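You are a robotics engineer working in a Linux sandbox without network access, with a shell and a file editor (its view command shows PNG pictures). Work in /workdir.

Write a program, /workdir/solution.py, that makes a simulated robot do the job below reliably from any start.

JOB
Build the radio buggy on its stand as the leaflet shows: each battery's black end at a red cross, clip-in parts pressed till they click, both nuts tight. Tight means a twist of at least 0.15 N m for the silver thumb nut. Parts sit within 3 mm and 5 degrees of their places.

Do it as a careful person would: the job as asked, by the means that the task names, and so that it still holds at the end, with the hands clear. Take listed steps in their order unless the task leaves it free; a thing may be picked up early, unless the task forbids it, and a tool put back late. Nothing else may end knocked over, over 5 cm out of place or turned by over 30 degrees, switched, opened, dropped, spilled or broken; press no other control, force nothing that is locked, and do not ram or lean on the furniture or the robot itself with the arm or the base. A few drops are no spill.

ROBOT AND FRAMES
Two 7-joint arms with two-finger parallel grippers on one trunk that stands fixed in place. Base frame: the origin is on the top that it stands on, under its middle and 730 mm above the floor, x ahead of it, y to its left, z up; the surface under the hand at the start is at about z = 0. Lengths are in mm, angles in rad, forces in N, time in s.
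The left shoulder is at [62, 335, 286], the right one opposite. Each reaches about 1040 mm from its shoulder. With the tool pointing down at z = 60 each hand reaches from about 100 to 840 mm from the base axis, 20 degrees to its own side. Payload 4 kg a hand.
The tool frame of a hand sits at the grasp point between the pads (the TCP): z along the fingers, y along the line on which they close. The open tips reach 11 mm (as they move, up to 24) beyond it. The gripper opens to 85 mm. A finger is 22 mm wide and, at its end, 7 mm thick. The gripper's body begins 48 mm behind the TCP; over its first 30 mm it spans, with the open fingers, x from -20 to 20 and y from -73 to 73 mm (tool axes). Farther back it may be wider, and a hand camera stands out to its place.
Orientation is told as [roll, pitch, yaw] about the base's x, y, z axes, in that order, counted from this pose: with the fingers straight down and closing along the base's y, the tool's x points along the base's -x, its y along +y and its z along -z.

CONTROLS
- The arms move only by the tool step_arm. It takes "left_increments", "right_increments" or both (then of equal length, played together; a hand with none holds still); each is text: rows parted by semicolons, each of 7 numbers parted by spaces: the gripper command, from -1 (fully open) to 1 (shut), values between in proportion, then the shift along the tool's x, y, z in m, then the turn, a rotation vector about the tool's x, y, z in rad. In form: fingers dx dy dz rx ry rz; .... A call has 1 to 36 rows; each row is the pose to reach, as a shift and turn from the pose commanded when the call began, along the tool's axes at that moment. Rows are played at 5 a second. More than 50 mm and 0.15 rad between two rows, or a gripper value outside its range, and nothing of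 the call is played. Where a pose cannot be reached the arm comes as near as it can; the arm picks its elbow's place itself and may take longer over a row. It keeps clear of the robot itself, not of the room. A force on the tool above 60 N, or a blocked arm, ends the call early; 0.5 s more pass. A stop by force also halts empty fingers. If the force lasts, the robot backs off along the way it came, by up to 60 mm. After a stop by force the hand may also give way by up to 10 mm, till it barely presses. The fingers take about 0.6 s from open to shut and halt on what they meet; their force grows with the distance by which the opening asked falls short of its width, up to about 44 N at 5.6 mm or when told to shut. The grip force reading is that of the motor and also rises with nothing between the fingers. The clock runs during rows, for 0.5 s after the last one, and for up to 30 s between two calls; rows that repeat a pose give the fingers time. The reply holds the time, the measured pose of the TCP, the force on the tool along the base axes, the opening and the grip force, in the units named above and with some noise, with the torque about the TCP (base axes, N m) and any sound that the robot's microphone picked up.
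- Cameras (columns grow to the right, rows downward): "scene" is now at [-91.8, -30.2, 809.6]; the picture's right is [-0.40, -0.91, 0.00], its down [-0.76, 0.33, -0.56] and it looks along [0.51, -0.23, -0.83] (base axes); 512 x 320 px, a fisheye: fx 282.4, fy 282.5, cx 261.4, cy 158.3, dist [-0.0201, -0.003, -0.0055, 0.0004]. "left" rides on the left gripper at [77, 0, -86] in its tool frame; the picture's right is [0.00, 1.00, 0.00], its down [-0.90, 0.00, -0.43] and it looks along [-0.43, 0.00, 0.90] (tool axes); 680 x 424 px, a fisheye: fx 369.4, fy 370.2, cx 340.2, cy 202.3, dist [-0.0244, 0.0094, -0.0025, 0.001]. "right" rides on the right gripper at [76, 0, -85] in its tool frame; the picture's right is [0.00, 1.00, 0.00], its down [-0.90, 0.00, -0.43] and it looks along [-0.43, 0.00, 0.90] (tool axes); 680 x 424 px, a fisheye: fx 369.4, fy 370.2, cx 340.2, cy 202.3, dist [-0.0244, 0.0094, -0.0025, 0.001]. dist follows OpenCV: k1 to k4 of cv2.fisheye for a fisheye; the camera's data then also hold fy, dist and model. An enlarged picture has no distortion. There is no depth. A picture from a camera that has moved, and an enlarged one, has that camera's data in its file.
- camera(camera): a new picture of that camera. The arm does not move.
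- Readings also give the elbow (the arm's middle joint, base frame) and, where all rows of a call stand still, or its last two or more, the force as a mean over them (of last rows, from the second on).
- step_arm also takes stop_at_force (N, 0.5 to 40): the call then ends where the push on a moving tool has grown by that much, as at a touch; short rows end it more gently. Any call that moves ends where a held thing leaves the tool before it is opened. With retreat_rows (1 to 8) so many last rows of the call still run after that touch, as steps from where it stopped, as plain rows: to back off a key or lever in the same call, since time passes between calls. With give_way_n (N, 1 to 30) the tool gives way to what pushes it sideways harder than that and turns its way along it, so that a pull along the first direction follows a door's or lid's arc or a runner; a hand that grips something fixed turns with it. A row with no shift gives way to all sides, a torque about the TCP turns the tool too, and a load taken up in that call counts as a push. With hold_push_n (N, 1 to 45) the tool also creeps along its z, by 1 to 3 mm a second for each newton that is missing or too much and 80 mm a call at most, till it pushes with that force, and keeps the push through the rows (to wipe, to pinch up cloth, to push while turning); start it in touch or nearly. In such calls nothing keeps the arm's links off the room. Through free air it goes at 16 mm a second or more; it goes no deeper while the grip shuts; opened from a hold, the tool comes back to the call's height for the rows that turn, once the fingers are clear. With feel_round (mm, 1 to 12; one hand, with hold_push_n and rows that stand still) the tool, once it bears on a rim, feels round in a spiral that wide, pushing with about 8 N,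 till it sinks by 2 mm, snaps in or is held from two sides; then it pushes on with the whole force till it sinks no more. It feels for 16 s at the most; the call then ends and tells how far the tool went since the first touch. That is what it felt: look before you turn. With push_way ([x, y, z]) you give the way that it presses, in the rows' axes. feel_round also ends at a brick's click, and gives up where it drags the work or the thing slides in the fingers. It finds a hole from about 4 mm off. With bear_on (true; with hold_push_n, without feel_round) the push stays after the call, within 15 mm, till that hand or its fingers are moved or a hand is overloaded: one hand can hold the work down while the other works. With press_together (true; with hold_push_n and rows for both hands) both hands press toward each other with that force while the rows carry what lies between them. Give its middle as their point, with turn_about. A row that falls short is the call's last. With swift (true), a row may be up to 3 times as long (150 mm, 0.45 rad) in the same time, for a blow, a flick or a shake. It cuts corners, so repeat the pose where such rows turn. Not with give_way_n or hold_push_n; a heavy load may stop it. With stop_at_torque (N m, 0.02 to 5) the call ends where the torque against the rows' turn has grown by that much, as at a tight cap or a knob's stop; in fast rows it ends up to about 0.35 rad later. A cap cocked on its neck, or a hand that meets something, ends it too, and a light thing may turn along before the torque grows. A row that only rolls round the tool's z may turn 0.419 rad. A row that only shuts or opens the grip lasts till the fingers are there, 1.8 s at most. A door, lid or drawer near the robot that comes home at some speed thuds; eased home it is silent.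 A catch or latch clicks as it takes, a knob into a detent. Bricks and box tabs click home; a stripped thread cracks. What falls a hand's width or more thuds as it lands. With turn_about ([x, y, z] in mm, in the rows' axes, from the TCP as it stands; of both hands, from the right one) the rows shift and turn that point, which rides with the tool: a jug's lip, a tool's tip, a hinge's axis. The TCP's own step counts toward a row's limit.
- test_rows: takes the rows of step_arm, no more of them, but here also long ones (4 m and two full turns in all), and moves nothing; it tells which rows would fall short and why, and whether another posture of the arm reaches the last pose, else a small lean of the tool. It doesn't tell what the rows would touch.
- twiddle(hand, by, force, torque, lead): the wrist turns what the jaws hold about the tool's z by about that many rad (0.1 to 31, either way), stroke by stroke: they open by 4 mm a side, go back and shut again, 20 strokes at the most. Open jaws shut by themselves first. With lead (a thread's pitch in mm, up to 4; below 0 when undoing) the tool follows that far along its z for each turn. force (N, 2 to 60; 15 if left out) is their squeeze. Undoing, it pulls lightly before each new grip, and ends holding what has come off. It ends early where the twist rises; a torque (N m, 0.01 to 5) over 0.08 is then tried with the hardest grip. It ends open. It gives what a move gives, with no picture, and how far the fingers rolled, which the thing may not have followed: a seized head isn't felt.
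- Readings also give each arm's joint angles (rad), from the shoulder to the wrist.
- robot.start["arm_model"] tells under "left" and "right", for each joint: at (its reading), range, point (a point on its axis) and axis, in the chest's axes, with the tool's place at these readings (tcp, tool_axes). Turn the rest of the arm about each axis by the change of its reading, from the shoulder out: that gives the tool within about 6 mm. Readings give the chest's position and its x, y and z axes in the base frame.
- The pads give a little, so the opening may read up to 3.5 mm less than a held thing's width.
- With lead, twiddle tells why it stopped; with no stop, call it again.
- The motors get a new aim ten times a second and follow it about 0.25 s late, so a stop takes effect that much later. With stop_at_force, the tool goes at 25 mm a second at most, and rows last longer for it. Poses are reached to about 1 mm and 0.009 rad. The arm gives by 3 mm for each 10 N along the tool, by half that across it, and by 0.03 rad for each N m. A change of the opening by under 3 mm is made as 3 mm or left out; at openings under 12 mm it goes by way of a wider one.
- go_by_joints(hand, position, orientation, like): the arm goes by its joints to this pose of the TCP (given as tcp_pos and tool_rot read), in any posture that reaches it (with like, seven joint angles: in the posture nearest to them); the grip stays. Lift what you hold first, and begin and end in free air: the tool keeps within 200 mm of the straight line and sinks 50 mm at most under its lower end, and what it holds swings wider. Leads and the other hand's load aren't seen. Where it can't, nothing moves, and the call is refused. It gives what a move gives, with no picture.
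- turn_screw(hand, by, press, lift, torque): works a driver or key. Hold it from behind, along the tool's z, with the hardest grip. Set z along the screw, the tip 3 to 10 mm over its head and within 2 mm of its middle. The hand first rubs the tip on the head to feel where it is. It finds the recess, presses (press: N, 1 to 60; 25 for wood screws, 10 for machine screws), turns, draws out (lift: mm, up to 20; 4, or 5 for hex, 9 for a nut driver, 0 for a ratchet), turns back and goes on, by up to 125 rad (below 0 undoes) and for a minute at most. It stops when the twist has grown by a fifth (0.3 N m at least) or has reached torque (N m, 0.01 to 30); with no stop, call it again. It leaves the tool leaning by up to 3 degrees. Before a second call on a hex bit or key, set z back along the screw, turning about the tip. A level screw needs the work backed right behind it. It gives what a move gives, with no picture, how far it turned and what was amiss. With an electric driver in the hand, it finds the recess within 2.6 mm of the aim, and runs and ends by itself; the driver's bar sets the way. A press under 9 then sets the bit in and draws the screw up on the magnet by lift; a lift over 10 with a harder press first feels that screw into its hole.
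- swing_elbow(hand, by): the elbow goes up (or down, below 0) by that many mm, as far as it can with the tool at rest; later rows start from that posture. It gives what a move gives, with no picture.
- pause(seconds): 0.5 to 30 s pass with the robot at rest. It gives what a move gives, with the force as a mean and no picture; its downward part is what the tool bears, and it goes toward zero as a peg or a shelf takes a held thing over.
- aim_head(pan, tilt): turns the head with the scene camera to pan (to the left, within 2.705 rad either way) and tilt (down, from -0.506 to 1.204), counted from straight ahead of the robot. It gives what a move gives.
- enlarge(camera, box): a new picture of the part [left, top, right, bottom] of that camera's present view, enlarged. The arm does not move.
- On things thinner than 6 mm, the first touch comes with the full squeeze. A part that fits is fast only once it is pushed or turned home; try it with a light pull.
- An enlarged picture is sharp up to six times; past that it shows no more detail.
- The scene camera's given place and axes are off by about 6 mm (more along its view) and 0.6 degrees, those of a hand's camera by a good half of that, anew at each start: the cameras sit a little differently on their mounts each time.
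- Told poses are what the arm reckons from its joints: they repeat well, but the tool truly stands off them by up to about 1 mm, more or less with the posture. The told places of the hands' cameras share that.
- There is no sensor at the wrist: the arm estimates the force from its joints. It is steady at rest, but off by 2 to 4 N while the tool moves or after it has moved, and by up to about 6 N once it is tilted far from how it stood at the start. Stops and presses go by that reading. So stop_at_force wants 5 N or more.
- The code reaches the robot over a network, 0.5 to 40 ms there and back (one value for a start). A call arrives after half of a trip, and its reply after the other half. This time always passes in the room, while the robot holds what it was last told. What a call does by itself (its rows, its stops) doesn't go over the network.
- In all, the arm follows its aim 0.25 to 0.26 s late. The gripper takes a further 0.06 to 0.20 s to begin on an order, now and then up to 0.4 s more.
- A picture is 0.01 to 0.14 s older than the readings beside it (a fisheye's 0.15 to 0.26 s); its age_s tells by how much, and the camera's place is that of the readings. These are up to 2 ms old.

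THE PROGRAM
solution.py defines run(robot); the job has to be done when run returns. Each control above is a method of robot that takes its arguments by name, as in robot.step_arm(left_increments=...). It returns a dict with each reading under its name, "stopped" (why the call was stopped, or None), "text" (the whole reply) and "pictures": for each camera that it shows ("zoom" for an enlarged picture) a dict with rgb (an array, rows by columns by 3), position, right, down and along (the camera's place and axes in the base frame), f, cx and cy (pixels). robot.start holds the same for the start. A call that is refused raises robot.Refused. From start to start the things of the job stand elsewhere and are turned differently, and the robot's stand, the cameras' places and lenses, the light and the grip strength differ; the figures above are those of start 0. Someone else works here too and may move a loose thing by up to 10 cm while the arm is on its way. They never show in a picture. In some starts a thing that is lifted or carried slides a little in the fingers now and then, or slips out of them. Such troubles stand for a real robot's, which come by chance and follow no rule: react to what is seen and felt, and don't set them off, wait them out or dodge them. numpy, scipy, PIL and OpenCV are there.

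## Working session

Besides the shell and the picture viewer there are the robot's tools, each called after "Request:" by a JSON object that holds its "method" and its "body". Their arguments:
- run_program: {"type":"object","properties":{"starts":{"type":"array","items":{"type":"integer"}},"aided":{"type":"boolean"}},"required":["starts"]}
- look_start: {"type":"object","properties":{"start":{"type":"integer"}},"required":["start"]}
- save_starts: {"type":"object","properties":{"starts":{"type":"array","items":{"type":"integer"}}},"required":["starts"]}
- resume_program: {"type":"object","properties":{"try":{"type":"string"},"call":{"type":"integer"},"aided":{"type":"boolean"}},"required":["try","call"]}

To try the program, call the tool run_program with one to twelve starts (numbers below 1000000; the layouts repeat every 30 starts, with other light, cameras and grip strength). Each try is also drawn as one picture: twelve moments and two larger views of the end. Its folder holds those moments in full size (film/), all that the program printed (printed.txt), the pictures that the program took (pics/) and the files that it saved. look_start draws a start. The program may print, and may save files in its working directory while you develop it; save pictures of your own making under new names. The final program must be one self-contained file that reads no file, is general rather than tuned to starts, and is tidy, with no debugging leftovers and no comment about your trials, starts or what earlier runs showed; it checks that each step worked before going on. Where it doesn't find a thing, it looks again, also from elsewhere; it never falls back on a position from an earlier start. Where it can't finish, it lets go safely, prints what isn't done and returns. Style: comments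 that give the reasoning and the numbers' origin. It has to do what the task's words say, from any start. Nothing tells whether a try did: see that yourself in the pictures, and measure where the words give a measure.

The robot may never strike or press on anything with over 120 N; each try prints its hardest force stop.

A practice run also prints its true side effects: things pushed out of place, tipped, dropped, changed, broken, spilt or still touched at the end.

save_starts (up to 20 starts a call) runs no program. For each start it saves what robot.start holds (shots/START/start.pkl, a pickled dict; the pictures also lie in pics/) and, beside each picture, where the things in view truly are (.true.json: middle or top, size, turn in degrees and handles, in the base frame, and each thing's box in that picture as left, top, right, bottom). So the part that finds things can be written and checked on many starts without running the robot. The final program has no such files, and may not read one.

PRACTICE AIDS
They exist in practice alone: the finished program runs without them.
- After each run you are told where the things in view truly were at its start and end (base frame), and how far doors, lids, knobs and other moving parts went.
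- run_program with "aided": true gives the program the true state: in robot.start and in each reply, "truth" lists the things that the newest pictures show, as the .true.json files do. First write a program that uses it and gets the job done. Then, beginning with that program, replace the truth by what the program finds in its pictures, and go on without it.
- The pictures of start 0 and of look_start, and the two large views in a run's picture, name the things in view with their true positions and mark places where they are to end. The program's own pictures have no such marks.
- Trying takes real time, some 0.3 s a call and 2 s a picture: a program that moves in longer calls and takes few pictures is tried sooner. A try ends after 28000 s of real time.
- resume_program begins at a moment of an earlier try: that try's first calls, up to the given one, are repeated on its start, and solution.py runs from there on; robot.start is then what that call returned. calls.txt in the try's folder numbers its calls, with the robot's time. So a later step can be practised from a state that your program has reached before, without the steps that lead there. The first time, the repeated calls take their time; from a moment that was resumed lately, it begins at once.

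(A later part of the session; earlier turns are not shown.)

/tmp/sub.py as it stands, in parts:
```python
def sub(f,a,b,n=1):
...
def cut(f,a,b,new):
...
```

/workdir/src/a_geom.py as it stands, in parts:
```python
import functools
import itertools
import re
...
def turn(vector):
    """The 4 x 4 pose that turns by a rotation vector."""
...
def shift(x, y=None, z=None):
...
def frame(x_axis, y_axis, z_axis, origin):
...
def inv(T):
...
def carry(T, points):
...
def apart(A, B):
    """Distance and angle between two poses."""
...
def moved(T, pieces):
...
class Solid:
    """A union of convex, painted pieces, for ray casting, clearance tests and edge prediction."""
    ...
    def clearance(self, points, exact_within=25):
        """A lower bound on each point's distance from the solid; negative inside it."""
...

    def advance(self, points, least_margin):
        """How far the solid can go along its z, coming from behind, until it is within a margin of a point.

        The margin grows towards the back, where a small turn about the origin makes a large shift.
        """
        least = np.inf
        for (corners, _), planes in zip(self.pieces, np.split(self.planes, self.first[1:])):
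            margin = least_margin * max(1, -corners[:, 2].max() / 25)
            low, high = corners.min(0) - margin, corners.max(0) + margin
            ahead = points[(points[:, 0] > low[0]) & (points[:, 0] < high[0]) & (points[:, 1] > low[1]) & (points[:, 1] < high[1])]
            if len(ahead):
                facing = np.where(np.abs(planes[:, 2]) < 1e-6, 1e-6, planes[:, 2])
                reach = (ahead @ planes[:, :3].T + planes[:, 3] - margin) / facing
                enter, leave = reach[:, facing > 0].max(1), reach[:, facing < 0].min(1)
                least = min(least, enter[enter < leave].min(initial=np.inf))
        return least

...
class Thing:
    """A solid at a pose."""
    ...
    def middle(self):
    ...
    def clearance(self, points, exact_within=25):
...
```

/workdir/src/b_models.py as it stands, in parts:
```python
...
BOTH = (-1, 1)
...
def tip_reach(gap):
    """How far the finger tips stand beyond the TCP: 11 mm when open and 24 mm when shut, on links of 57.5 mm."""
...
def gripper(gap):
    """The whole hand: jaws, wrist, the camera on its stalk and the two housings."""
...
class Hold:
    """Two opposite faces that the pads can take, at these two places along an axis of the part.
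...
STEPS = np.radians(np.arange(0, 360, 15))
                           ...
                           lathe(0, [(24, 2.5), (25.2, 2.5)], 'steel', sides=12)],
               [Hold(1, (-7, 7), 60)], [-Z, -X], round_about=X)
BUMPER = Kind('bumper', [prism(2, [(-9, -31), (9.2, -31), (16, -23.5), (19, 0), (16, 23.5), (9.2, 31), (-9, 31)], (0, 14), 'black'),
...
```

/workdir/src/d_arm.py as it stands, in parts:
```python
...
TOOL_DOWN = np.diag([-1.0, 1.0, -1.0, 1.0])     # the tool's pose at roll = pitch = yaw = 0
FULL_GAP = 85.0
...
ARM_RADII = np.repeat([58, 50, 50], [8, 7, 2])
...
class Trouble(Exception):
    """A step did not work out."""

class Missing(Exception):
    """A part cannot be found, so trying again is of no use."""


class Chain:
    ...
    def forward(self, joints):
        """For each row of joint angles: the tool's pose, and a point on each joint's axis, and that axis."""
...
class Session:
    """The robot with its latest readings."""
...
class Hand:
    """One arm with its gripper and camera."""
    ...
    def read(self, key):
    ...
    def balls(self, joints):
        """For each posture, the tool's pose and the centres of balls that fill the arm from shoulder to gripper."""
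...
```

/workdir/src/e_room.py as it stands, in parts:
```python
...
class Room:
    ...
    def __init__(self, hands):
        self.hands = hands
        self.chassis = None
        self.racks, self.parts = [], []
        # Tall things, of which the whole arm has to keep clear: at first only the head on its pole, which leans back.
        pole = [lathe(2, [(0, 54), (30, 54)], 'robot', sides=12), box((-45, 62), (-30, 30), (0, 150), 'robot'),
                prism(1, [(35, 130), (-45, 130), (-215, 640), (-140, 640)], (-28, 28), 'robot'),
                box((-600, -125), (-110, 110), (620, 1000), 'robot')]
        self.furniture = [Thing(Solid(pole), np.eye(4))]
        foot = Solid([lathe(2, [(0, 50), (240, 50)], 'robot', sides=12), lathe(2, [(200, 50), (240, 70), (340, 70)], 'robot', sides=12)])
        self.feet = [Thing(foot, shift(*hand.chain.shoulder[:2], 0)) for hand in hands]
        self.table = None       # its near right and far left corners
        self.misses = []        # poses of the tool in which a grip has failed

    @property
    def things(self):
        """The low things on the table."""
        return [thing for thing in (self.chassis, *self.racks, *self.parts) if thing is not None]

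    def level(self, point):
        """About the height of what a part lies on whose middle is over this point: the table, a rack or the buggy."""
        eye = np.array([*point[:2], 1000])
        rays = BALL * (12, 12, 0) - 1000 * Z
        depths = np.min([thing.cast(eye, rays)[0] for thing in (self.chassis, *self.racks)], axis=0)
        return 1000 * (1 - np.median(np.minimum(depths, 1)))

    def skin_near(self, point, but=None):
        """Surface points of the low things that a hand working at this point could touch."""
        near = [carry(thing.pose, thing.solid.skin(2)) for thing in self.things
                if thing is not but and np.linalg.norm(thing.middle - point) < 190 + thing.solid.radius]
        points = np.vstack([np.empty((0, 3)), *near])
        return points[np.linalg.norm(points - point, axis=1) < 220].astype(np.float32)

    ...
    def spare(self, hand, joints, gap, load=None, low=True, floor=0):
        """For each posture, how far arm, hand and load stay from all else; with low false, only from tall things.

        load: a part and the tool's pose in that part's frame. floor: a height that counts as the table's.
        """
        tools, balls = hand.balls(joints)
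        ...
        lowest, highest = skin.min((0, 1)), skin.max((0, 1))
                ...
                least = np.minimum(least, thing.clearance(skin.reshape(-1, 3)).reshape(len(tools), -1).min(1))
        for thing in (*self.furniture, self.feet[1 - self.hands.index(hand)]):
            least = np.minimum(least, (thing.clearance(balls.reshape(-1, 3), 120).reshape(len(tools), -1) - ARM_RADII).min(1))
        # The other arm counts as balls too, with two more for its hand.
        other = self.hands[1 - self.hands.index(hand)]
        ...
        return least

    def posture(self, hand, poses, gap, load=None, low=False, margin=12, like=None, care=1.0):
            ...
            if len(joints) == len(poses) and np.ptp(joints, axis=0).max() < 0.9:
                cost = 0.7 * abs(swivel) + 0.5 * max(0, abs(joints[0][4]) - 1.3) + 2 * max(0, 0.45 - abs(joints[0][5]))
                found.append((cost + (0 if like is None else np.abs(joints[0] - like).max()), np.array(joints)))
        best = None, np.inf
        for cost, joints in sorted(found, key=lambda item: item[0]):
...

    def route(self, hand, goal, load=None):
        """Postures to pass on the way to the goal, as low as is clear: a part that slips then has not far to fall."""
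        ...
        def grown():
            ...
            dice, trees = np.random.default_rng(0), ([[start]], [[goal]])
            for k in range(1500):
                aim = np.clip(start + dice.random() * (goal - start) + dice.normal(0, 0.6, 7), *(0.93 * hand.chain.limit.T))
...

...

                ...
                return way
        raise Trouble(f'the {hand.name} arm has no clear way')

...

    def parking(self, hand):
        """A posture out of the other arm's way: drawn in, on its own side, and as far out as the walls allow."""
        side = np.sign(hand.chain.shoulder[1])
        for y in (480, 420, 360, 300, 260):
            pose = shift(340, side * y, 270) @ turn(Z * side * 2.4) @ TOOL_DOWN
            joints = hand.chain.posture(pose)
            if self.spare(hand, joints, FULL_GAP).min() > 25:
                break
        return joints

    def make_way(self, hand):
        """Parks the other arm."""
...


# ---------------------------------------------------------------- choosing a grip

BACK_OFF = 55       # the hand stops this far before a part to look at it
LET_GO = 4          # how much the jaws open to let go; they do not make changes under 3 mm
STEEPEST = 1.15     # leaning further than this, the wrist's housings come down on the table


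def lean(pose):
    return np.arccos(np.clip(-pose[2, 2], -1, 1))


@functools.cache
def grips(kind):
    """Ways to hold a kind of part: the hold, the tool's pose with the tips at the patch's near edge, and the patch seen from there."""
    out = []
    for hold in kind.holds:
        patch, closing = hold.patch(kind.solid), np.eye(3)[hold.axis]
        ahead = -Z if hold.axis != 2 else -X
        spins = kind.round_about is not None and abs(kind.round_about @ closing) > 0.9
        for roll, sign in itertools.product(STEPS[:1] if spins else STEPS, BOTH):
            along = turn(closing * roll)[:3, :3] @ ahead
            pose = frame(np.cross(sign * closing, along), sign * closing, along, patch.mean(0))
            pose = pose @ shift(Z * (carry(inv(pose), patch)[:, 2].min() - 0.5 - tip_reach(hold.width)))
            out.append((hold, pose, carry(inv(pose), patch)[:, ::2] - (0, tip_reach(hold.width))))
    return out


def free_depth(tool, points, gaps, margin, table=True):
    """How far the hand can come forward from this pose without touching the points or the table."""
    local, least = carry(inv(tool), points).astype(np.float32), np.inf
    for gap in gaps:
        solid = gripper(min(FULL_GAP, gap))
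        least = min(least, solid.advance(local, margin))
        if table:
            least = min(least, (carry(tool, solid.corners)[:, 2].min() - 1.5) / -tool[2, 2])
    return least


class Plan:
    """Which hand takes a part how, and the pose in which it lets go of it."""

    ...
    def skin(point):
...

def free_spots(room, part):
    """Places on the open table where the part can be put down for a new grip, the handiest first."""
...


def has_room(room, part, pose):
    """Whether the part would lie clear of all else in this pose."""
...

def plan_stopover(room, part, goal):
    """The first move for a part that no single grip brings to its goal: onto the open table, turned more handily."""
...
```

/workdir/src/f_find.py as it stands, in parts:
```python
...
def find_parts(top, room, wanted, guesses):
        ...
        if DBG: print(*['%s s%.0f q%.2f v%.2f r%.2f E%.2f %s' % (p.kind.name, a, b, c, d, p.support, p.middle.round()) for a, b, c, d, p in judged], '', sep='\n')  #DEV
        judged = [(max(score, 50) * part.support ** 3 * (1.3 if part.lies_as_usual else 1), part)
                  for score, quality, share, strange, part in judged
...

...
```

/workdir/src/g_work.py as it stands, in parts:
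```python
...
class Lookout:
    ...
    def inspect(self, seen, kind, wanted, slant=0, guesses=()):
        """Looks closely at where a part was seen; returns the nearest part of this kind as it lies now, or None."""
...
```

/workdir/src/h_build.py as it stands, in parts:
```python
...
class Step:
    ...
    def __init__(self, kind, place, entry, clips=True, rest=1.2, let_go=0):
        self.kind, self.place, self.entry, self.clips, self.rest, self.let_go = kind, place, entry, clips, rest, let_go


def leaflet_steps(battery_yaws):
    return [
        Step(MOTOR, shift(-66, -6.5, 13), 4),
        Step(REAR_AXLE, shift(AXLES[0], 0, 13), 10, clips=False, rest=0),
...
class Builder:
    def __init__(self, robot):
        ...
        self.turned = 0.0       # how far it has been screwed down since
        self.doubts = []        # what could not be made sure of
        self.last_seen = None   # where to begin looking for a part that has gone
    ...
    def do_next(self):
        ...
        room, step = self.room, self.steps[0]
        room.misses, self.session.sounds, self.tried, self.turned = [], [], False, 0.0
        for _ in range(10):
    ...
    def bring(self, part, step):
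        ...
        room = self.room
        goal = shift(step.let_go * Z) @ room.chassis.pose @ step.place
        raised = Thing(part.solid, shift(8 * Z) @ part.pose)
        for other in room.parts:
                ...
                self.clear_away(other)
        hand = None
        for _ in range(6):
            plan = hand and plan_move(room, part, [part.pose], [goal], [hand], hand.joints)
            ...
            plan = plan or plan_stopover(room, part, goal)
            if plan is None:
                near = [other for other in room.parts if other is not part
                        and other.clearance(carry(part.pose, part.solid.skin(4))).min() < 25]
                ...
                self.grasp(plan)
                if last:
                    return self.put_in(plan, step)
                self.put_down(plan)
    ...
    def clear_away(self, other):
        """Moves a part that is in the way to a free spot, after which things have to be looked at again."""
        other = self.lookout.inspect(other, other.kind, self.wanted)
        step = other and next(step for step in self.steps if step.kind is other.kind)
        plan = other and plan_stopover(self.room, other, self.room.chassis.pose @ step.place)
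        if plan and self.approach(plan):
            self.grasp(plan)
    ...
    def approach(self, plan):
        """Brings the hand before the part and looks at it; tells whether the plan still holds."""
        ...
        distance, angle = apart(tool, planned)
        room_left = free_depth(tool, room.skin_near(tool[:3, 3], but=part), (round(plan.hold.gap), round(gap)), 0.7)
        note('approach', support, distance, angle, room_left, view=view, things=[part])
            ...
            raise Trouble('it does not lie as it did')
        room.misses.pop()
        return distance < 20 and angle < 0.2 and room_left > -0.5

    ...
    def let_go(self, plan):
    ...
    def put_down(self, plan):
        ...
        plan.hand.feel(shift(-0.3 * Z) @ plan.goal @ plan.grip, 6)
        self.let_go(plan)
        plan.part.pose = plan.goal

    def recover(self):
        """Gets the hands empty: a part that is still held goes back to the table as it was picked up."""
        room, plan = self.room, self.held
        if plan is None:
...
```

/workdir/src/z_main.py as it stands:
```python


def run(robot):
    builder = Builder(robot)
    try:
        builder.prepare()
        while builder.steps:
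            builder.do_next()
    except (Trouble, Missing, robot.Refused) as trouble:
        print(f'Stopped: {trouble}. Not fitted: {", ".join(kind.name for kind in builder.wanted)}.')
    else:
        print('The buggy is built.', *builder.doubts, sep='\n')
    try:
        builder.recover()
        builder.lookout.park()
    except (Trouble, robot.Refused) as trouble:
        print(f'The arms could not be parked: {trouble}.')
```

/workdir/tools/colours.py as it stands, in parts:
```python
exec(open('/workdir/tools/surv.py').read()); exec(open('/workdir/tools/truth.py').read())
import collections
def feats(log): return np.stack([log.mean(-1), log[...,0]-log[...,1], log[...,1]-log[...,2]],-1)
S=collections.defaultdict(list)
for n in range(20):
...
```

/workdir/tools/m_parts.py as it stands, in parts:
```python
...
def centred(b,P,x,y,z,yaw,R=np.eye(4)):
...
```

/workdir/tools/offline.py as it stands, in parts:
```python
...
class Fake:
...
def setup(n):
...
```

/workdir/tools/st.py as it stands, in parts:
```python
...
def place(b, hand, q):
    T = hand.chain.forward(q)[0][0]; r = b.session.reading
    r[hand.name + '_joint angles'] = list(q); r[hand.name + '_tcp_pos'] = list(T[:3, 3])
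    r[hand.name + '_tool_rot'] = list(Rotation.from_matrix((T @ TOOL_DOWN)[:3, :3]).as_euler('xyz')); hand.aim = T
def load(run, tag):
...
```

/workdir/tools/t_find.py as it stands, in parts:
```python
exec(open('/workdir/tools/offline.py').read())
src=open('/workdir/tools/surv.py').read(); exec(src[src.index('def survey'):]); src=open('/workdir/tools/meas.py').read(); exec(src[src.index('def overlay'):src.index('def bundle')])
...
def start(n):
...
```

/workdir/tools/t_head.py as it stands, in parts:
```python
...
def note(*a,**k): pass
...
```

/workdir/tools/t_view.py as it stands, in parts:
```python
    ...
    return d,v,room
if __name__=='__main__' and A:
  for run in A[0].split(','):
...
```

View /workdir/view/a.png

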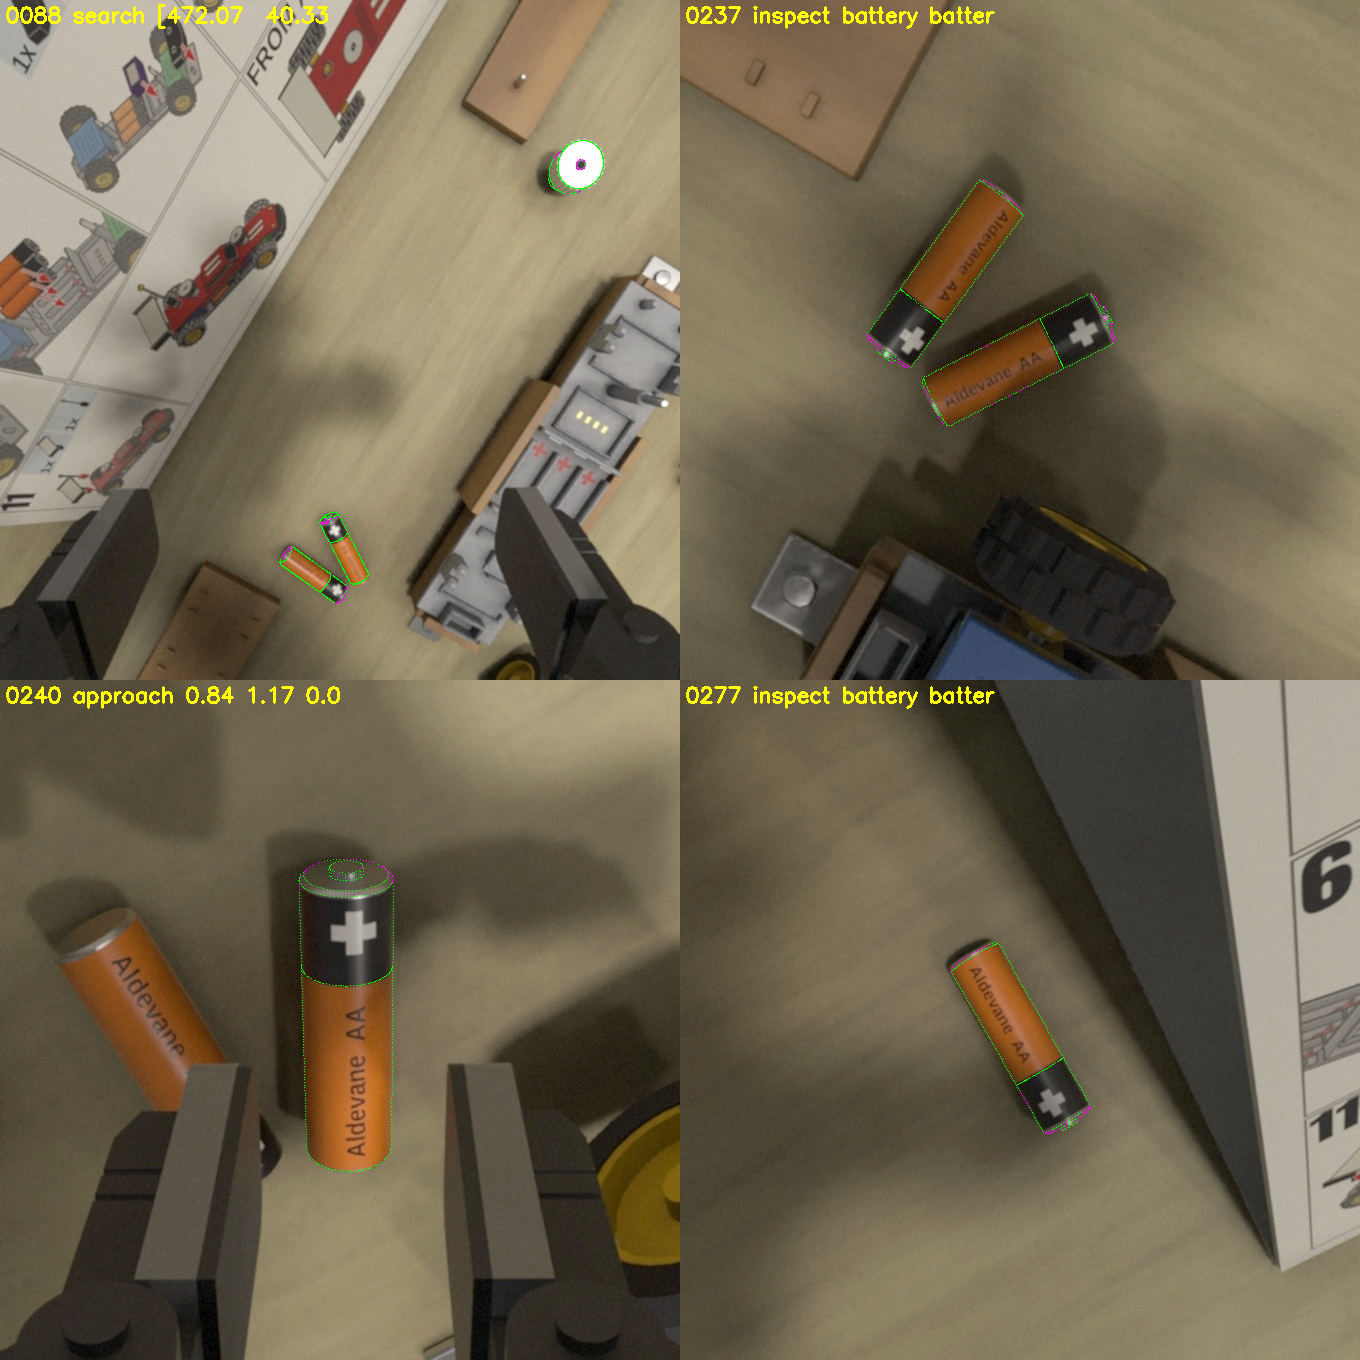

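```bash
cd /workdir && cp -r src /tmp/src_before_planner && cat /tmp/sub.py && python3 - <<'E'
exec(open('/tmp/sub.py').read())
f='src/e_room.py'
s=open(f).read()
a=s.index('# ---------------------------------------------------------------- choosing a grip')
new='''# ---------------------------------------------------------------- choosing a grip

BACK_OFF = 55       # the hand stops this far before a part to look at it
LET_GO = 4          # how much the jaws open to let go; they do not make changes under 3 mm
STEEPEST = 1.6      # the hand may lean until it is level
LEAST_SHARE = 0.55  # of the area that the pads should cover
# What a leaning hand costs; and the choices of extra opening and margin round the hand, with their costs.
# A part is found to a millimetre or so, and sits about that far off in the fingers.
TAKING = 0.8, ((14, 1.5, 0), (7, 1.5, 0.5))
LEAVING = 1.6, ((LET_GO, 2.2, 0), (LET_GO, 0.8, 0.3))


def free_depth(tool, points, gaps, margin, most=20, table=True):
    """How far, up to the most that is of interest, the hand can come forward from this pose without touching the points or the table."""
    solids = [gripper(min(FULL_GAP, gap)) for gap in gaps]
    if table:
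        most = min(most, *((carry(tool, solid.corners)[:, 2].min() - 1.5) / max(0.01, -tool[2, 2]) for solid in solids))
    if most < 0:
        return most
    back = inv(tool).astype(np.float32)
    behind = points[points @ back[2, :3] + back[2, 3] < most + margin + tip_reach(min(gaps))] @ back[:3, :3].T + back[:3, 3]
    return min(most, *(solid.advance(behind, margin, -BACK_OFF - 15) for solid in solids))


class Grip:
    """A way to hold a part. pose: the tool's in the part's frame, with the tips at the near edge of the faces.

    under: how far beyond the tips lies each mm2 of the faces that the pads pass over. side: the offset from the middle of the faces.
    """

    def __init__(self, solid, hold, centred, side, under):
        self.solid, self.hold, self.pose, self.under = solid, hold, centred @ shift(side * X), np.sort(under)
        self.cost = abs(carry(inv(self.pose), solid.middle)[0]) / 30      # the surest grips are near the middle
        self.slant = centred.tobytes()      # the same for grips that differ only by their side
        self.rough = self.slant, round(side / 8)

    @functools.cached_property
    def depth(self):
        """How far the fingers can usefully go on before the part itself is in the way; the pads are 26 mm long."""
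        gaps, most = (self.hold.width + 1.5, self.hold.width + 14), min(self.under[-1] + 1.5, self.under[0] + 26)
        return free_depth(self.pose, self.solid.skin(2), gaps, 0.4, most, table=False)

    def share(self, depth):
        return np.searchsorted(self.under, depth) / self.hold.enough

    def risk(self, depth):
        return 4 * max(0, 1 - self.share(depth))


@functools.cache
def grips(kind):
    out = []
    for hold in kind.holds:
        patch, closing = hold.patch(kind.solid), np.eye(3)[hold.axis]
        ahead = -Z if hold.axis != 2 else -X
        spins = kind.round_about is not None and abs(kind.round_about @ closing) > 0.9
        for roll, sign in itertools.product(STEPS[:1] if spins else STEPS, BOTH):
            along = turn(closing * roll)[:3, :3] @ ahead
            pose = frame(np.cross(sign * closing, along), sign * closing, along, patch.mean(0))
            pose = pose @ shift(Z * (carry(inv(pose), patch)[:, 2].min() - 0.5 - tip_reach(hold.width)))
            across, _, beyond = (carry(inv(pose), patch) - Z * tip_reach(hold.width)).T
            out += [Grip(kind.solid, hold, pose, side, beyond[np.abs(across - side) < 10.5])
                    for side in range(2 * int(across.min() / 2) - 8, int(across.max()) + 9, 2)]
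    return [grip for grip in out if grip.share(np.inf) > LEAST_SHARE and grip.cost < 1.5]


# How a hand can stand at a site: which of the part's like poses it counts from, how deep it goes and how wide it opens.
Stance = collections.namedtuple('Stance', 'cost pose depth opening joints')


class Site:
    """A pose in which a part is to be taken or left. Without a room, it stands for anywhere on the open table."""

    def __init__(self, room, part, pose):
        self.room, self.part = room, part
        self.poses = pose @ np.array(part.kind.twins)
        self.skin = room.skin_near(carry(pose, part.solid.middle), but=part) if room else np.empty((0, 3))
        self.depth, self.stance, self.postures = functools.cache(self.depth), functools.cache(self.stance), {}

    def leans(self, grip):
        return np.arccos(np.clip(-self.poses[:, 2, :3] @ grip.pose[:3, 2], -1, 1))

    def depth(self, grip, k, opening, margin):
        return free_depth(self.poses[k] @ grip.pose, self.skin, (grip.hold.gap, grip.hold.width + opening), margin, grip.depth)

    def posture(self, hand, grip, k, tool):
        key = hand, grip.rough, k
        if key not in self.postures:
            poses = [tool @ shift(-BACK_OFF * Z), tool, shift(40 * Z) @ tool]
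            self.postures[key] = self.room.posture(hand, poses, min(FULL_GAP, round(grip.hold.width) + 14))
        return self.postures[key]

    def stance(self, hand, grip, purpose):
        """The best way for the hand to have this grip here, or None."""
        (weight, choices), leans, found = purpose, self.leans(grip), []
        for k in np.argsort(leans):
            base = weight * leans[k] ** 2
            if leans[k] > STEEPEST or grip.share(grip.depth) < LEAST_SHARE or any(base >= rank for rank, _ in found):
                break
            if grip.share(self.depth(grip, k, *choices[-1][:2])) < LEAST_SHARE:
                continue
            depth, opening, extra = min(((self.depth(grip, k, opening, margin), opening, extra) for opening, margin, extra in choices),
                                        key=lambda item: item[2] + grip.risk(item[0]))
            tool = self.poses[k] @ grip.pose @ shift(depth * Z)
            joints, awkward = self.posture(hand, grip, k, tool) if self.room else (hand.joints, 0)
            if joints is not None:
                misses = sum(np.all(np.less(apart(tool, miss), (15, 0.35))) for miss in self.room.misses) if self.room else 0
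                cost = base + extra + awkward + 1.5 * misses
                found.append((cost + grip.risk(depth), Stance(cost, self.poses[k], depth, opening, joints)))
        return min(found, key=lambda item: item[0], default=(0, None))[1]


class Plan:
    """Which hand takes a part how, and the pose in which it lets go of it."""

    def __init__(self, part, hand, way, taking, leaving):
        depth = min(taking.depth, leaving.depth)
        self.part, self.hand, self.way, self.hold, self.opening = part, hand, way, way.hold, taking.opening
        self.start, self.goal, self.joints = taking.pose, leaving.pose, taking.joints
        self.cost = way.cost + way.risk(depth) + taking.cost + leaving.cost + 0.04 * np.abs(leaving.joints - taking.joints).max()
        # The tool's pose in the part's frame; where there is area to spare, it stops short of what would be in its way.
        self.grip = way.pose @ shift(Z * (depth - 1.5 * (way.share(depth - 1.5) > 1.1)))


def plan_moves(start, goal, hands, ways=None, window=0):
    """Plans that take a part from site to site without a change of grip, the best first, up to this much dearer than that."""
    bounds = [(way.cost + TAKING[0] * first ** 2 + LEAVING[0] * second ** 2, way)
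              for way in (grips(start.part.kind) if ways is None else ways)
              for first, second in [(start.leans(way).min(), goal.leans(way).min())] if max(first, second) < STEEPEST]
    found, least = {}, np.inf
    for bound, way in sorted(bounds, key=lambda item: item[0]):
        if bound > least + window - 0.25:
            break
        for hand in hands:
            # The open table is the quicker to ask.
            if (start.room or start.stance(hand, way, TAKING)) and goal.stance(hand, way, LEAVING) and start.stance(hand, way, TAKING):
                plan = Plan(start.part, hand, way, start.stance(hand, way, TAKING), goal.stance(hand, way, LEAVING))
                found[hand, way.slant] = min(plan, found.get((hand, way.slant), plan), key=lambda plan: plan.cost)
                least = min(least, plan.cost)
    return sorted(found.values(), key=lambda plan: plan.cost)


'''
b=s.index('def free_spots')
c=s.index('def plan_stopover')
tail='''def plan_stopover(start, goal):
    """The first move for a part that no single grip brings to its goal: onto the open table, turned more handily; or None."""
    room, part, fallbacks = start.room, start.part, []
    # Where it lies has been found wanting.
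    spots = [spot for spot in free_spots(room, part) if np.linalg.norm(spot - part.middle) > 60]
    for rest in part.kind.rests:
        anywhere = Site(None, part, rest)
        firsts, seconds = ([plan.way for plan in plan_moves(a, b, room.hands, window=2)[:12]] for a, b in ((start, anywhere), (anywhere, goal)))
        for spot in spots if firsts else ():
            poses = [shift(spot) @ turn(Z * yaw) @ rest for yaw in STEPS]
            stops = [Site(room, part, pose) for pose in poses if has_room(room, part, pose)]
            moves = [(there, stop) for stop in stops for there in plan_moves(start, stop, room.hands, firsts)[:1]]
            both = [(there.cost + onward.cost, there) for there, stop in moves for onward in plan_moves(stop, goal, room.hands, seconds)[:1]]
            if both:
                return min(both, key=lambda item: item[0])[1]
            # If two moves will not do either, the open table at least leads on, the more so with the part on another face.
            fallbacks += [(there.cost + 10 * (not seconds) + 5 * part.rests_like(rest), there) for there, _ in moves]
            if moves and not seconds:
                break
    return min(fallbacks, key=lambda item: item[0], default=(0, None))[1]
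'''
open(f,'w').write(s[:a]+new+s[b:c]+tail)
sub('src/a_geom.py','import functools\n','import collections\nimport functools\n')
sub('src/a_geom.py','''    def advance(self, points, least_margin):
        """How far the solid can go along its z, coming from behind, until it is within a margin of a point.
''','''    def advance(self, points, least_margin, start):
        """How far the solid can go along its z, coming from this start behind it, until it is within a margin of a point.
''')
sub('src/a_geom.py','enter[enter < leave].min','enter[leave > np.maximum(enter, start)].min')
sub('src/b_models.py','''    @property
    def lies_as_usual(self):
        return any((self.pose @ twin)[2, :3] @ self.kind.rests[0][2, :3] > 0.95 for twin in self.kind.twins)
''','''    def rests_like(self, rest):
        return any((self.pose @ twin)[2, :3] @ rest[2, :3] > 0.95 for twin in self.kind.twins)
''')
sub('src/f_find.py','part.lies_as_usual','part.rests_like(part.kind.rests[0])')
sub('src/b_models.py','[Hold(1, (-7, 7), 60)], [-Z, -X]','[Hold(1, (-7, 7), 60), Hold(0, (-25, 25.2), 28)], [-Z, -X]')
E
grep -n "lies_as_usual\|lean(" src/* tools/*.py | head
```

```text
def sub(f,a,b,n=1):
    f='/workdir/'+f if not f.startswith('/') else f
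    s=open(f).read(); assert s.count(a)>=1,(f,a); open(f,'w').write(s.replace(a,b) if n==0 else s.replace(a,b,n))
def cut(f,a,b,new):
    f='/workdir/'+f
    s=open(f).read(); i=s.index(a); j=s.index(b,i) if b else len(s); open(f,'w').write(s[:i]+new+s[j:])
src/h_build.py:138:            note('plan', part.kind.name, plan.hand.name, plan.cost, last, lean(plan.start @ plan.grip), lean(plan.goal @ plan.grip), plan.hold.axis)
tools/t_plan.py:14:            print('  %-14s %-5s cost %.2f ax %d open %2d lean %2.0f %2.0f'%(kind.name,pl.hand.name,pl.cost,pl.hold.axis,pl.opening,np.degrees(lean(A)),np.degrees(lean(B))),'tip',tip.round(1),'cam',(inv(room.chassis.pose)@B)[:3,0].round(1),'%.1fs'%(time.time()-t))
tools/t_stage.py:6:    print('  %-14s %-5s cost %.2f ax %d open %2d lean %2.0f %2.0f'%(kind.name,pl.hand.name,pl.cost,pl.hold.axis,pl.opening,np.degrees(lean(A)),np.degrees(lean(B))),'tip',tip.round(1),'cam',(inv(room.chassis.pose)@B)[:3,0].round(1),'up',pl.goal[2,:3].round(1),'%.1fs'%(time.time()-t))
```

```bash
cd /workdir && python3 - <<'E'
exec(open('/tmp/sub.py').read())
f='src/e_room.py'
sub(f,'''    if most < 0:
        return most''','''    if most < -5:
        return most''')
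sub(f,'''        self.start, self.goal, self.joints = taking.pose, leaving.pose, taking.joints''','''        self.start, self.goal = taking.pose, leaving.pose''')
sub(f,'''        self.misses = []        # poses of the tool in which a grip has failed
''','''        self.misses = []        # poses of the tool in which a grip has failed
        self.dead_ends = []     # arms, each with a posture to which it has found no way
''')
sub(f,'''        for thing in (*self.furniture, self.feet[1 - self.hands.index(hand)]):
            least = np.minimum(least, (thing.clearance(balls.reshape(-1, 3), 120).reshape(len(tools), -1) - ARM_RADII).min(1))
''','''        for thing in (*self.furniture, *self.feet):
            gaps = thing.clearance(balls.reshape(-1, 3), 120).reshape(len(tools), -1) - ARM_RADII
            own = thing is self.feet[self.hands.index(hand)]      # the upper arm stands on it
            least = np.minimum(least, gaps[:, 8 * own:].min(1))
''')
sub(f,'''                cost = 0.7 * abs(swivel) + 0.5 * max(0, abs(joints[0][4]) - 1.3) + 2 * max(0, 0.45 - abs(joints[0][5]))
                found.append((cost + (0 if like is None else np.abs(joints[0] - like).max()), np.array(joints)))
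''','''                # It is awkward to reach backwards, to roll the forearm over, and to hold the wrist nearly straight.
                back, roll, bend = np.abs(joints[0][[0, 4, 5]])
                cost = 0.7 * abs(swivel) + 1.5 * max(0, back - 1.5) + 0.5 * max(0, roll - 1.3) + 2 * max(0, 0.45 - bend)
                cost += sum(3 for other, end in self.dead_ends if other is hand and np.abs(joints[0] - end)[:6].max() < 0.6)
                found.append((cost + (0 if like is None else np.abs(joints[0] - like).max()), np.array(joints)))
''')
sub(f,'for k in range(1500):','for k in range(400):')
sub(f,'''        raise Trouble(f'the {hand.name} arm has no clear way')''','''        self.dead_ends.append((hand, goal))
        raise Trouble(f'the {hand.name} arm has no clear way')''')
cut(f,'    def parking(self, hand):','    def make_way','''    def parking(self, hand):
        """A posture out of the other arm's way: drawn in, high enough to be passed under, and as far out as the walls allow."""
        side = np.sign(hand.chain.shoulder[1])
        for y in (480, 420, 360, 300, 260):
            pose = shift(320, side * y, 520) @ turn(Z * side * 2.4) @ TOOL_DOWN
            joints = hand.chain.posture(pose)
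            if self.spare(hand, joints, FULL_GAP).min() > 25:
                break
        return joints

''')
f='src/h_build.py'
cut(f,'        hand = None\n        for _ in range(6):','            if plan is None:\n                near','''        hand = None     # that already stands before the part
        for _ in range(6):
            sites = Site(room, part, part.pose), Site(room, part, goal)
            direct = plan_moves(*sites, self.hands, window=hand is not None)
            plan = min(direct, key=lambda plan: plan.cost + (plan.hand is not hand)) if direct else plan_stopover(*sites)
''')
sub(f,'''            note('plan', part.kind.name, plan.hand.name, plan.cost, last, lean(plan.start @ plan.grip), lean(plan.goal @ plan.grip), plan.hold.axis)''',
'''            note('plan', part.kind.name, plan.hand.name, plan.cost, bool(direct), *(np.arccos(-(pose @ plan.grip)[2, 2] * 0.99999) for pose in (plan.start, plan.goal)), plan.hold.axis)''')
sub(f,'''                if last:
''','''                if direct:
''')
sub(f,'''        other = self.lookout.inspect(other, other.kind, self.wanted)
        step = other and next(step for step in self.steps if step.kind is other.kind)
        plan = other and plan_stopover(self.room, other, self.room.chassis.pose @ step.place)
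        if plan and self.approach(plan):''','''        room, other = self.room, self.lookout.inspect(other, other.kind, self.wanted)
        if other is None:
            return
        step = next(step for step in self.steps if step.kind is other.kind)
        plan = plan_stopover(Site(room, other, other.pose), Site(room, other, step.goal(room.chassis)))
        if plan and self.approach(plan):''')
sub(f,'goal = shift(step.let_go * Z) @ room.chassis.pose @ step.place\n        raised','raised')
sub(f,'Site(room, part, goal)','Site(room, part, step.goal(room.chassis))')
sub(f,'''self.clips, self.rest, self.let_go = kind, place, entry, clips, rest, let_go
''','''self.clips, self.rest, self.let_go = kind, place, entry, clips, rest, let_go

    def goal(self, chassis):
        """The part's pose when the fingers leave it."""
        return shift(self.let_go * Z) @ chassis.pose @ self.place
''')
sub(f,'''        room.misses.pop()
        return distance < 20 and angle < 0.2 and room_left > -0.5''','''        # A part that is merely a little off is no reason to shun this grip.
        if room_left > -5 or distance > 4:
            room.misses.pop()
        return distance < 20 and angle < 0.2 and room_left > -0.5''')
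sub(f,'''room.misses, self.session.sounds, self.tried, self.turned = [], [], False, 0.0''','''room.misses, room.dead_ends, self.session.sounds = [], [], []
        self.tried, self.turned, self.stopovers = False, 0.0, 0''')
sub(f,'''        self.doubts = []  ''','''        self.stopovers = 0      # how often something has been put down for its sake
        self.doubts = []  ''')
sub(f,'''        self.let_go(plan)
        plan.part.pose = plan.goal
''','''        self.let_go(plan)
        plan.part.pose = plan.goal
        self.stopovers += 1
        if self.stopovers > 8:
            raise Hopeless(f'no change of grip brings the {self.steps[0].kind.name} nearer to its place')
''')
sub(f,'Missing','Hopeless',0); sub('src/z_main.py','Missing','Hopeless',0)
sub('src/d_arm.py','''class Missing(Exception):
    """A part cannot be found, so trying again is of no use."""''','''class Hopeless(Exception):
    """Trying again is of no use."""''')
E
cat tools/truth.py | head -60; ls shots
```

```text
def truth_kind(name):
    return {'geared rear axle': REAR_AXLE, 'plain front axle': FRONT_AXLE, 'buggy body': BODY, 'toy motor': MOTOR, 'gearbox cover': COVER, 'axle clamp': CLAMP,
            'orange battery': BATTERY, 'radio receiver': RECEIVER, 'buggy bumper': BUMPER, 'silver thumb nut': NUT, 'buggy aerial': AERIAL, 'buggy wing': WING}.get(name)
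def truth_part(t):
    k = truth_kind(t['name']); yaw = np.radians(t['yaw']); R = np.eye(4)
    if k is MOTOR: yaw -= np.pi / 2; R = turn(Y * np.pi / 2)
    if k is WING: R = turn(-Y * np.radians(t['tilt']))
    return Part(k, shift(t['centre']) @ turn(Z * yaw) @ R @ shift(-k.solid.middle))
def truth_fixed(T):
    xa, ya = [t['centre'][:2] for t in T if t['name'] == 'buggy aerial'][0]; dx, yc = xa - 450, ya + 295
    out = [Thing(CHASSIS, shift(310 + dx, yc, DECK) @ turn(-Z * np.pi / 2)), Thing(BATTERY_RACK, shift(440 + dx, yc + 247.5, 0)), Thing(AERIAL_RACK, shift(450 + dx, yc - 295, 0))]
    for l in [t for t in T if t['name'] == 'buggy leaflet'][:1]:
        out.append(Thing(LEAFLET, shift(*l['centre'][:2], 0) @ turn(Z * np.radians(l['yaw'] + 90)) @ shift(-96.5, 0, 0)))
    return out, (dx, yc)
def truth_room(room, T):
    T = list({(t['name'], *t['centre']): t for t in T}.values())
    room.parts = [truth_part(t) for t in T if truth_kind(t['name'])]
    fixed, (dx, yc) = truth_fixed(T)
    room.chassis, room.racks = fixed[0], fixed[1:3]
    room.furniture += fixed[3:] + [
        Thing(Solid([box((-300, 900), (yc + 580, yc + 900), (0, 1200), 'robot')]), np.eye(4)),
        Thing(Solid([box((735 + dx, 900), (-1200, 1200), (0, 1200), 'robot')]), np.eye(4)),
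        Thing(Solid([box((670 + dx, 900), (-1200, yc - 250), (170, 270), 'robot')]), np.eye(4))]
0
1
10
11
12
13
14
15
16
17
18
19
2
3
4
5
6
7
8
9
```

```bash
cd /workdir && python3 - <<'E'
exec(open('/tmp/sub.py').read())
f='src/h_build.py'
sub(f,'''        # A part that is merely a little off is no reason to shun this grip.
        if room_left > -5 or distance > 4:
            room.misses.pop()
''','''        room.misses.pop()
''')
sub(f,'room_left = free_depth(tool, room.skin_near(tool[:3, 3], but=part),','room_left = free_depth(tool, room.skin_near(part.middle, but=part),')
sub('src/e_room.py','< 190 + thing.solid.radius]','< 270 + thing.solid.radius]')
sub('src/e_room.py','axis=1) < 220].astype','axis=1) < 270].astype')
E
cat > tools/t_all.py <<'E'
"""t_all.py layouts...: plan every step with the truth, with routes"""
exec(open('/workdir/tools/offline.py').read())
def note(*a,**k): pass
def put(room,hand,q):
    T = hand.chain.forward(q)[0][0]; r = hand.session.reading
    r[hand.name + '_joint angles'] = list(q); r[hand.name + '_tcp_pos'] = list(T[:3, 3])
    r[hand.name + '_tool_rot'] = list(Rotation.from_matrix((T @ TOOL_DOWN)[:3, :3]).as_euler('xyz')); hand.aim = T
def lean(T): return np.degrees(np.arccos(np.clip(-T[2,2],-1,1)))
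def routes(room,plan,h):
    hand=plan.hand; gap=round(min(85,plan.hold.width+plan.opening)); tool=plan.start@plan.grip
    for o in room.hands: put(room,o,o.resting)
    hand.session.reading[hand.name+'_finger_gap']=gap
    j,_=room.posture(hand,[tool@shift(-55*Z),tool,shift(40*Z)@tool],gap,margin=6,care=0.3)
    n=len(room.route(hand,j))
    j,_=room.posture(hand,[shift(40*Z)@tool],gap,margin=0,care=0.1,like=j); put(room,hand,j)
    hand.session.reading[hand.name+'_finger_gap']=plan.hold.gap
    load=(plan.part,plan.grip); tool=plan.goal@plan.grip
    j,_=room.posture(hand,[shift(h*Z)@tool,tool],round(plan.hold.gap),load,margin=6,care=0.3)
    if j is None: return n,'NO GOAL'
    return n,len(room.route(hand,j,load))
def go(n):
    room,H=setup(n); c=room.chassis.pose[:3,3]; room.table=np.array([c[0]-385,-900]),np.array([c[0]+425,c[1]+583])
    print('== layout',n,c,len(room.parts),flush=True)
    for step in leaflet_steps([0,np.pi,0]):
        ps=[p for p in room.parts if p.kind is step.kind]
        if ps:
            part=ps[0]
            for k in range(4):
                t=time.process_time()
                sites=Site(room,part,part.pose),Site(room,part,step.goal(room.chassis))
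                direct=plan_moves(*sites,H); plan=direct[0] if direct else plan_stopover(*sites)
                t=time.process_time()-t; t2=time.process_time()
                if plan is None: print('  NONE',step.kind.name,part.middle.round(),'%.0fs'%t,flush=True); break
                try: r=routes(room,plan,step.entry+22-step.let_go if direct else 25)
                except Trouble as e: r=str(e).upper()
                t2=time.process_time()-t2
                if not direct or k or plan.cost>3.5 or t>15 or t2>15 or 'NO' in str(r) or ALL:
                    print('  %-13s %s %-5s %s cost %.1f ax %d lean %2.0f %2.0f route %s  %.0fs %.0fs'%(step.kind.name,part.middle[:2].round(),plan.hand.name,'direct' if direct else 'STOP  ',plan.cost,plan.hold.axis,lean(plan.start@plan.grip),lean(plan.goal@plan.grip),r,t,t2),flush=True)
                if direct: break
                part.pose=plan.goal
            room.parts.remove(part)
        room.chassis=Thing(Solid(room.chassis.solid.pieces+moved(step.place,step.kind.solid.pieces)),room.chassis.pose)
ALL='all' in sys.argv
if __name__=='__main__':
    for n in sys.argv[1:]:
        if n!='all': go(int(n))
E
export OMP_NUM_THREADS=1; (timeout 560 python3 tools/t_all.py 8 all > /tmp/a1.txt 2>&1 &  timeout 560 python3 tools/t_all.py 18 11 17 4 > /tmp/a2.txt 2>&1; wait); cat /tmp/a1.txt /tmp/a2.txt
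```

```text
Traceback (most recent call last):
  File "/workdir/tools/t_all.py", line 46, in <module>
    if n!='all': go(int(n))
                 ~~^^^^^^^^
  File "/workdir/tools/t_all.py", line 22, in go
    room,H=setup(n); c=room.chassis.pose[:3,3]; room.table=np.array([c[0]-385,-900]),np.array([c[0]+425,c[1]+583])
           ~~~~~^^^
  File "<string>", line 12, in setup
  File "<string>", line 1121, in parking
  File "<string>", line 1001, in spare
  File "<string>", line 924, in balls
  File "<string>", line 743, in forward
TypeError: unsupported operand type(s) for -: 'NoneType' and 'float'
Traceback (most recent call last):
  File "/workdir/tools/t_all.py", line 46, in <module>
    if n!='all': go(int(n))
                 ~~^^^^^^^^
  File "/workdir/tools/t_all.py", line 22, in go
    room,H=setup(n); c=room.chassis.pose[:3,3]; room.table=np.array([c[0]-385,-900]),np.array([c[0]+425,c[1]+583])
           ~~~~~^^^
  File "<string>", line 12, in setup
  File "<string>", line 1121, in parking
  File "<string>", line 1001, in spare
  File "<string>", line 924, in balls
  File "<string>", line 743, in forward
TypeError: unsupported operand type(s) for -: 'NoneType' and 'float'
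```

```bash
cd /workdir && cat > /tmp/t2.py <<'E'
exec(open('/workdir/tools/offline.py').read())
S=Session(Fake(8)); H=[Hand(S,'left'),Hand(S,'right')]
for h in H:
    side=np.sign(h.chain.shoulder[1])
    for y in (480,420,360,300,260):
      for tilt in (0,0.3,0.5):
        pose=shift(320+200*tilt,side*y,520+100*tilt)@turn(-Y*tilt)@turn(Z*side*2.4)@TOOL_DOWN
        j=h.chain.posture(pose); 
        print(h.name,y,tilt,j, None if j is None else h.balls(j)[1][0][[7,14]].ravel())
E
python3 /tmp/t2.py | head -15
```

```text
left 480 0 None None
left 480 0.3 [-0.58 -0.02  0.    1.13 -0.17  1.77  1.27] [ 50.02 330.01 706.41 289.25 479.06 845.72]
left 480 0.5 [-0.62 -0.06  0.    1.18 -0.28  1.6   1.29] [ 37.24 320.6  705.82 272.35 479.08 841.69]
left 420 0 None None
left 420 0.3 [-0.37 -0.08  0.    1.19 -0.11  1.75  1.08] [ 25.09 322.06 705.02 289.05 418.94 845.71]
left 420 0.5 [-0.4  -0.12  0.    1.24 -0.19  1.56  1.1 ] [  9.85 314.55 703.27 272.15 418.94 841.67]
left 360 0 None None
left 360 0.3 [-0.13 -0.12  0.    1.22 -0.04  1.74  0.86] [  9.95 328.77 703.57 288.77 358.85 845.69]
left 360 0.5 [-0.14 -0.16  0.    1.27 -0.07  1.54  0.87] [ -7.43 325.79 701.11 271.86 358.84 841.64]
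left 300 0 None None
left 300 0.3 [ 0.13 -0.12  0.    1.22  0.04  1.74  0.62] [ 11.31 341.63 703.57 288.47 298.84 845.67]
left 300 0.5 [ 0.14 -0.16  0.    1.27  0.07  1.54  0.62] [ -5.96 344.57 701.11 271.54 298.83 841.6 ]
left 260 0 None None
left 260 0.3 [ 0.3  -0.1   0.    1.2   0.09  1.75  0.47] [ 21.63 347.13 704.44 288.27 258.87 845.66]
left 260 0.5 [ 0.32 -0.14  0.    1.25  0.15  1.55  0.46] [  5.75 353.33 702.39 271.33 258.87 841.58]
```

```bash
cd /workdir && python3 - <<'E'
exec(open('/tmp/sub.py').read())
f='src/e_room.py'
cut(f,'    def parking(self, hand):','    def make_way','''    def parking(self, hand):
        """A posture out of the other arm's way: high enough to be passed under, and swung as far out as the walls allow."""
        for swung in (0.6, 0.4, 0.2, 0, -0.2):
            joints = hand.chain.signs * (swung * np.sign(hand.chain.shoulder[1]), -0.1, 0, 1.2, 0, 1.5, 0)
            if self.spare(hand, joints, FULL_GAP).min() > 25:
                break
        return joints

''')
E
export OMP_NUM_THREADS=1; (timeout 560 python3 tools/t_all.py 8 all > /tmp/a1.txt 2>&1 &  timeout 560 python3 tools/t_all.py 18 11 17 4 > /tmp/a2.txt 2>&1; wait); cat /tmp/a1.txt /tmp/a2.txt
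```

```text
== layout 8 [310.  50.  32.] 15
  motor         [216.  -3.] right STOP   cost 0.0 ax 1 lean  0  0 route (1, 3)  15s 0s
  motor         [420.  10.] right direct cost 3.1 ax 1 lean 45 45 route (1, 4)  3s 1s
  rear axle     [198. 203.] right direct cost 1.5 ax 0 lean  0  0 route (1, 2)  6s 0s
  gearbox cover [528. 285.] left  direct cost 0.6 ax 0 lean  0  0 route (1, 2)  3s 0s
  front axle    [295. 363.] left  direct cost 1.6 ax 0 lean  0  0 route (1, 3)  9s 1s
  axle clamp    [290. 475.] left  direct cost 0.8 ax 0 lean  0  0 route (1, 3)  4s 1s
  battery       [617. 249.] left  STOP   cost 2.5 ax 0 lean 30  0 route (1, 3)  62s 0s
  battery       [160.  10.] right direct cost 0.1 ax 1 lean  0  0 route (1, 1)  0s 0s
  battery       [401. 194.] left  direct cost 0.7 ax 1 lean 15  0 route (1, 3)  9s 0s
  battery       [392. 167.] left  direct cost 0.4 ax 1 lean 15  0 route (1, 3)  4s 0s
  bumper        [ 586. -268.] right STOP   cost 1.5 ax 0 lean  0  0 route (2, 4)  13s 4s
  bumper        [160.  10.] right direct cost 0.2 ax 1 lean  0  0 route (1, 3)  0s 0s
  receiver      [ 280. -223.] left  direct cost 0.0 ax 1 lean  0  0 route (1, 3)  3s 1s
  body          [  67. -144.] left  direct cost 0.1 ax 1 lean  0  0 route (1, 2)  3s 0s
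  thumb nut     [ 252. -107.] left  direct cost 0.0 ax 1 lean  0  0 route (1, 2)  5s 0s
  thumb nut     [ 398. -106.] right direct cost 0.0 ax 1 lean  0  0 route (1, 2)  5s 0s
  aerial        [ 450. -245.] right direct cost 0.8 ax 1 lean 15 15 route (3, 1)  13s 0s
  wing          [ 387. -346.] left  direct cost 5.1 ax 1 lean 15 90 route (1, 3)  11s 4s
== layout 18 [ 260. -150.   32.] 15
  motor         [152. -46.] left  STOP   cost 0.0 ax 1 lean  0  0 route (1, 1)  14s 0s
  motor         [ 160. -110.] left  direct cost 4.6 ax 1 lean 60 30 route (5, 3)  4s 1s
  axle clamp    [ 48. 161.] right STOP   cost 0.2 ax 1 lean  0  0 route (1, 1)  18s 0s
  axle clamp    [180.  90.] left  direct cost 0.8 ax 0 lean  0  0 route (1, 3)  2s 0s
  battery       [440.   8.] left  direct cost 3.8 ax 1 lean 15  0 route (3, 2)  53s 1s
  bumper        [ 475. -526.] right STOP   cost 0.2 ax 0 lean  0  0 route (1, 4)  11s 0s
  bumper        [240. 110.] left  direct cost 0.3 ax 1 lean  0  0 route (1, 3)  0s 1s
  body          [ 211. -474.] right STOP   cost 0.2 ax 1 lean 15 15 route (1, 3)  15s 1s
  body          [220. 130.] right direct cost 0.0 ax 1 lean  0  0 route (1, 2)  0s 0s
== layout 11 [310. -50.  32.] 15
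  motor         [146. 259.] right STOP   cost 0.3 ax 1 lean 15 15 route (1, 2)  12s 0s
  motor         [400.  30.] left  direct cost 3.1 ax 1 lean 45 45 route (1, 4)  3s 0s
  thumb nut     [ 630. -344.] right direct cost 1.4 ax 1 lean 30 30 route (1, 2)  22s 1s
== layout 17 [ 210. -150.   32.] 15
  motor         [ 51. 248.] right STOP   cost 2.3 ax 2 lean 15 15 route (1, 4)  18s 0s
  motor         [480. 110.] left  direct cost 4.4 ax 1 lean 60 30 route (5, 3)  5s 3s
  gearbox cover [214. 363.] right STOP   cost 0.3 ax 1 lean 15 15 route (3, 4)  22s 0s
  gearbox cover [500. 130.] left  direct cost 0.6 ax 0 lean  0  0 route (1, 4)  2s 0s
  bumper        [ -48. -341.] right direct cost 6.2 ax 1 lean 60 60 route (1, 2)  7s 0s
  body          [ 143. -479.] right STOP   cost 0.8 ax 1 lean 15 15 route (1, 3)  14s 1s
  body          [180. 110.] left  direct cost 0.2 ax 1 lean 15 15 route (1, 2)  0s 0s
== layout 4 [ 310. -150.   32.] 15
  motor         [174. -19.] right STOP   cost 0.0 ax 1 lean  0  0 route (1, 2)  11s 0s
  motor         [520. -70.] right direct cost 3.2 ax 1 lean 60 30 route (1, 4)  3s 0s
  bumper        [ 594. -553.] right STOP   cost 3.0 ax 1 lean  0  0 route (2, 2)  10s 3s
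  bumper        [160. -10.] right direct cost 0.2 ax 1 lean  0  0 route (1, 3)  0s 0s
```

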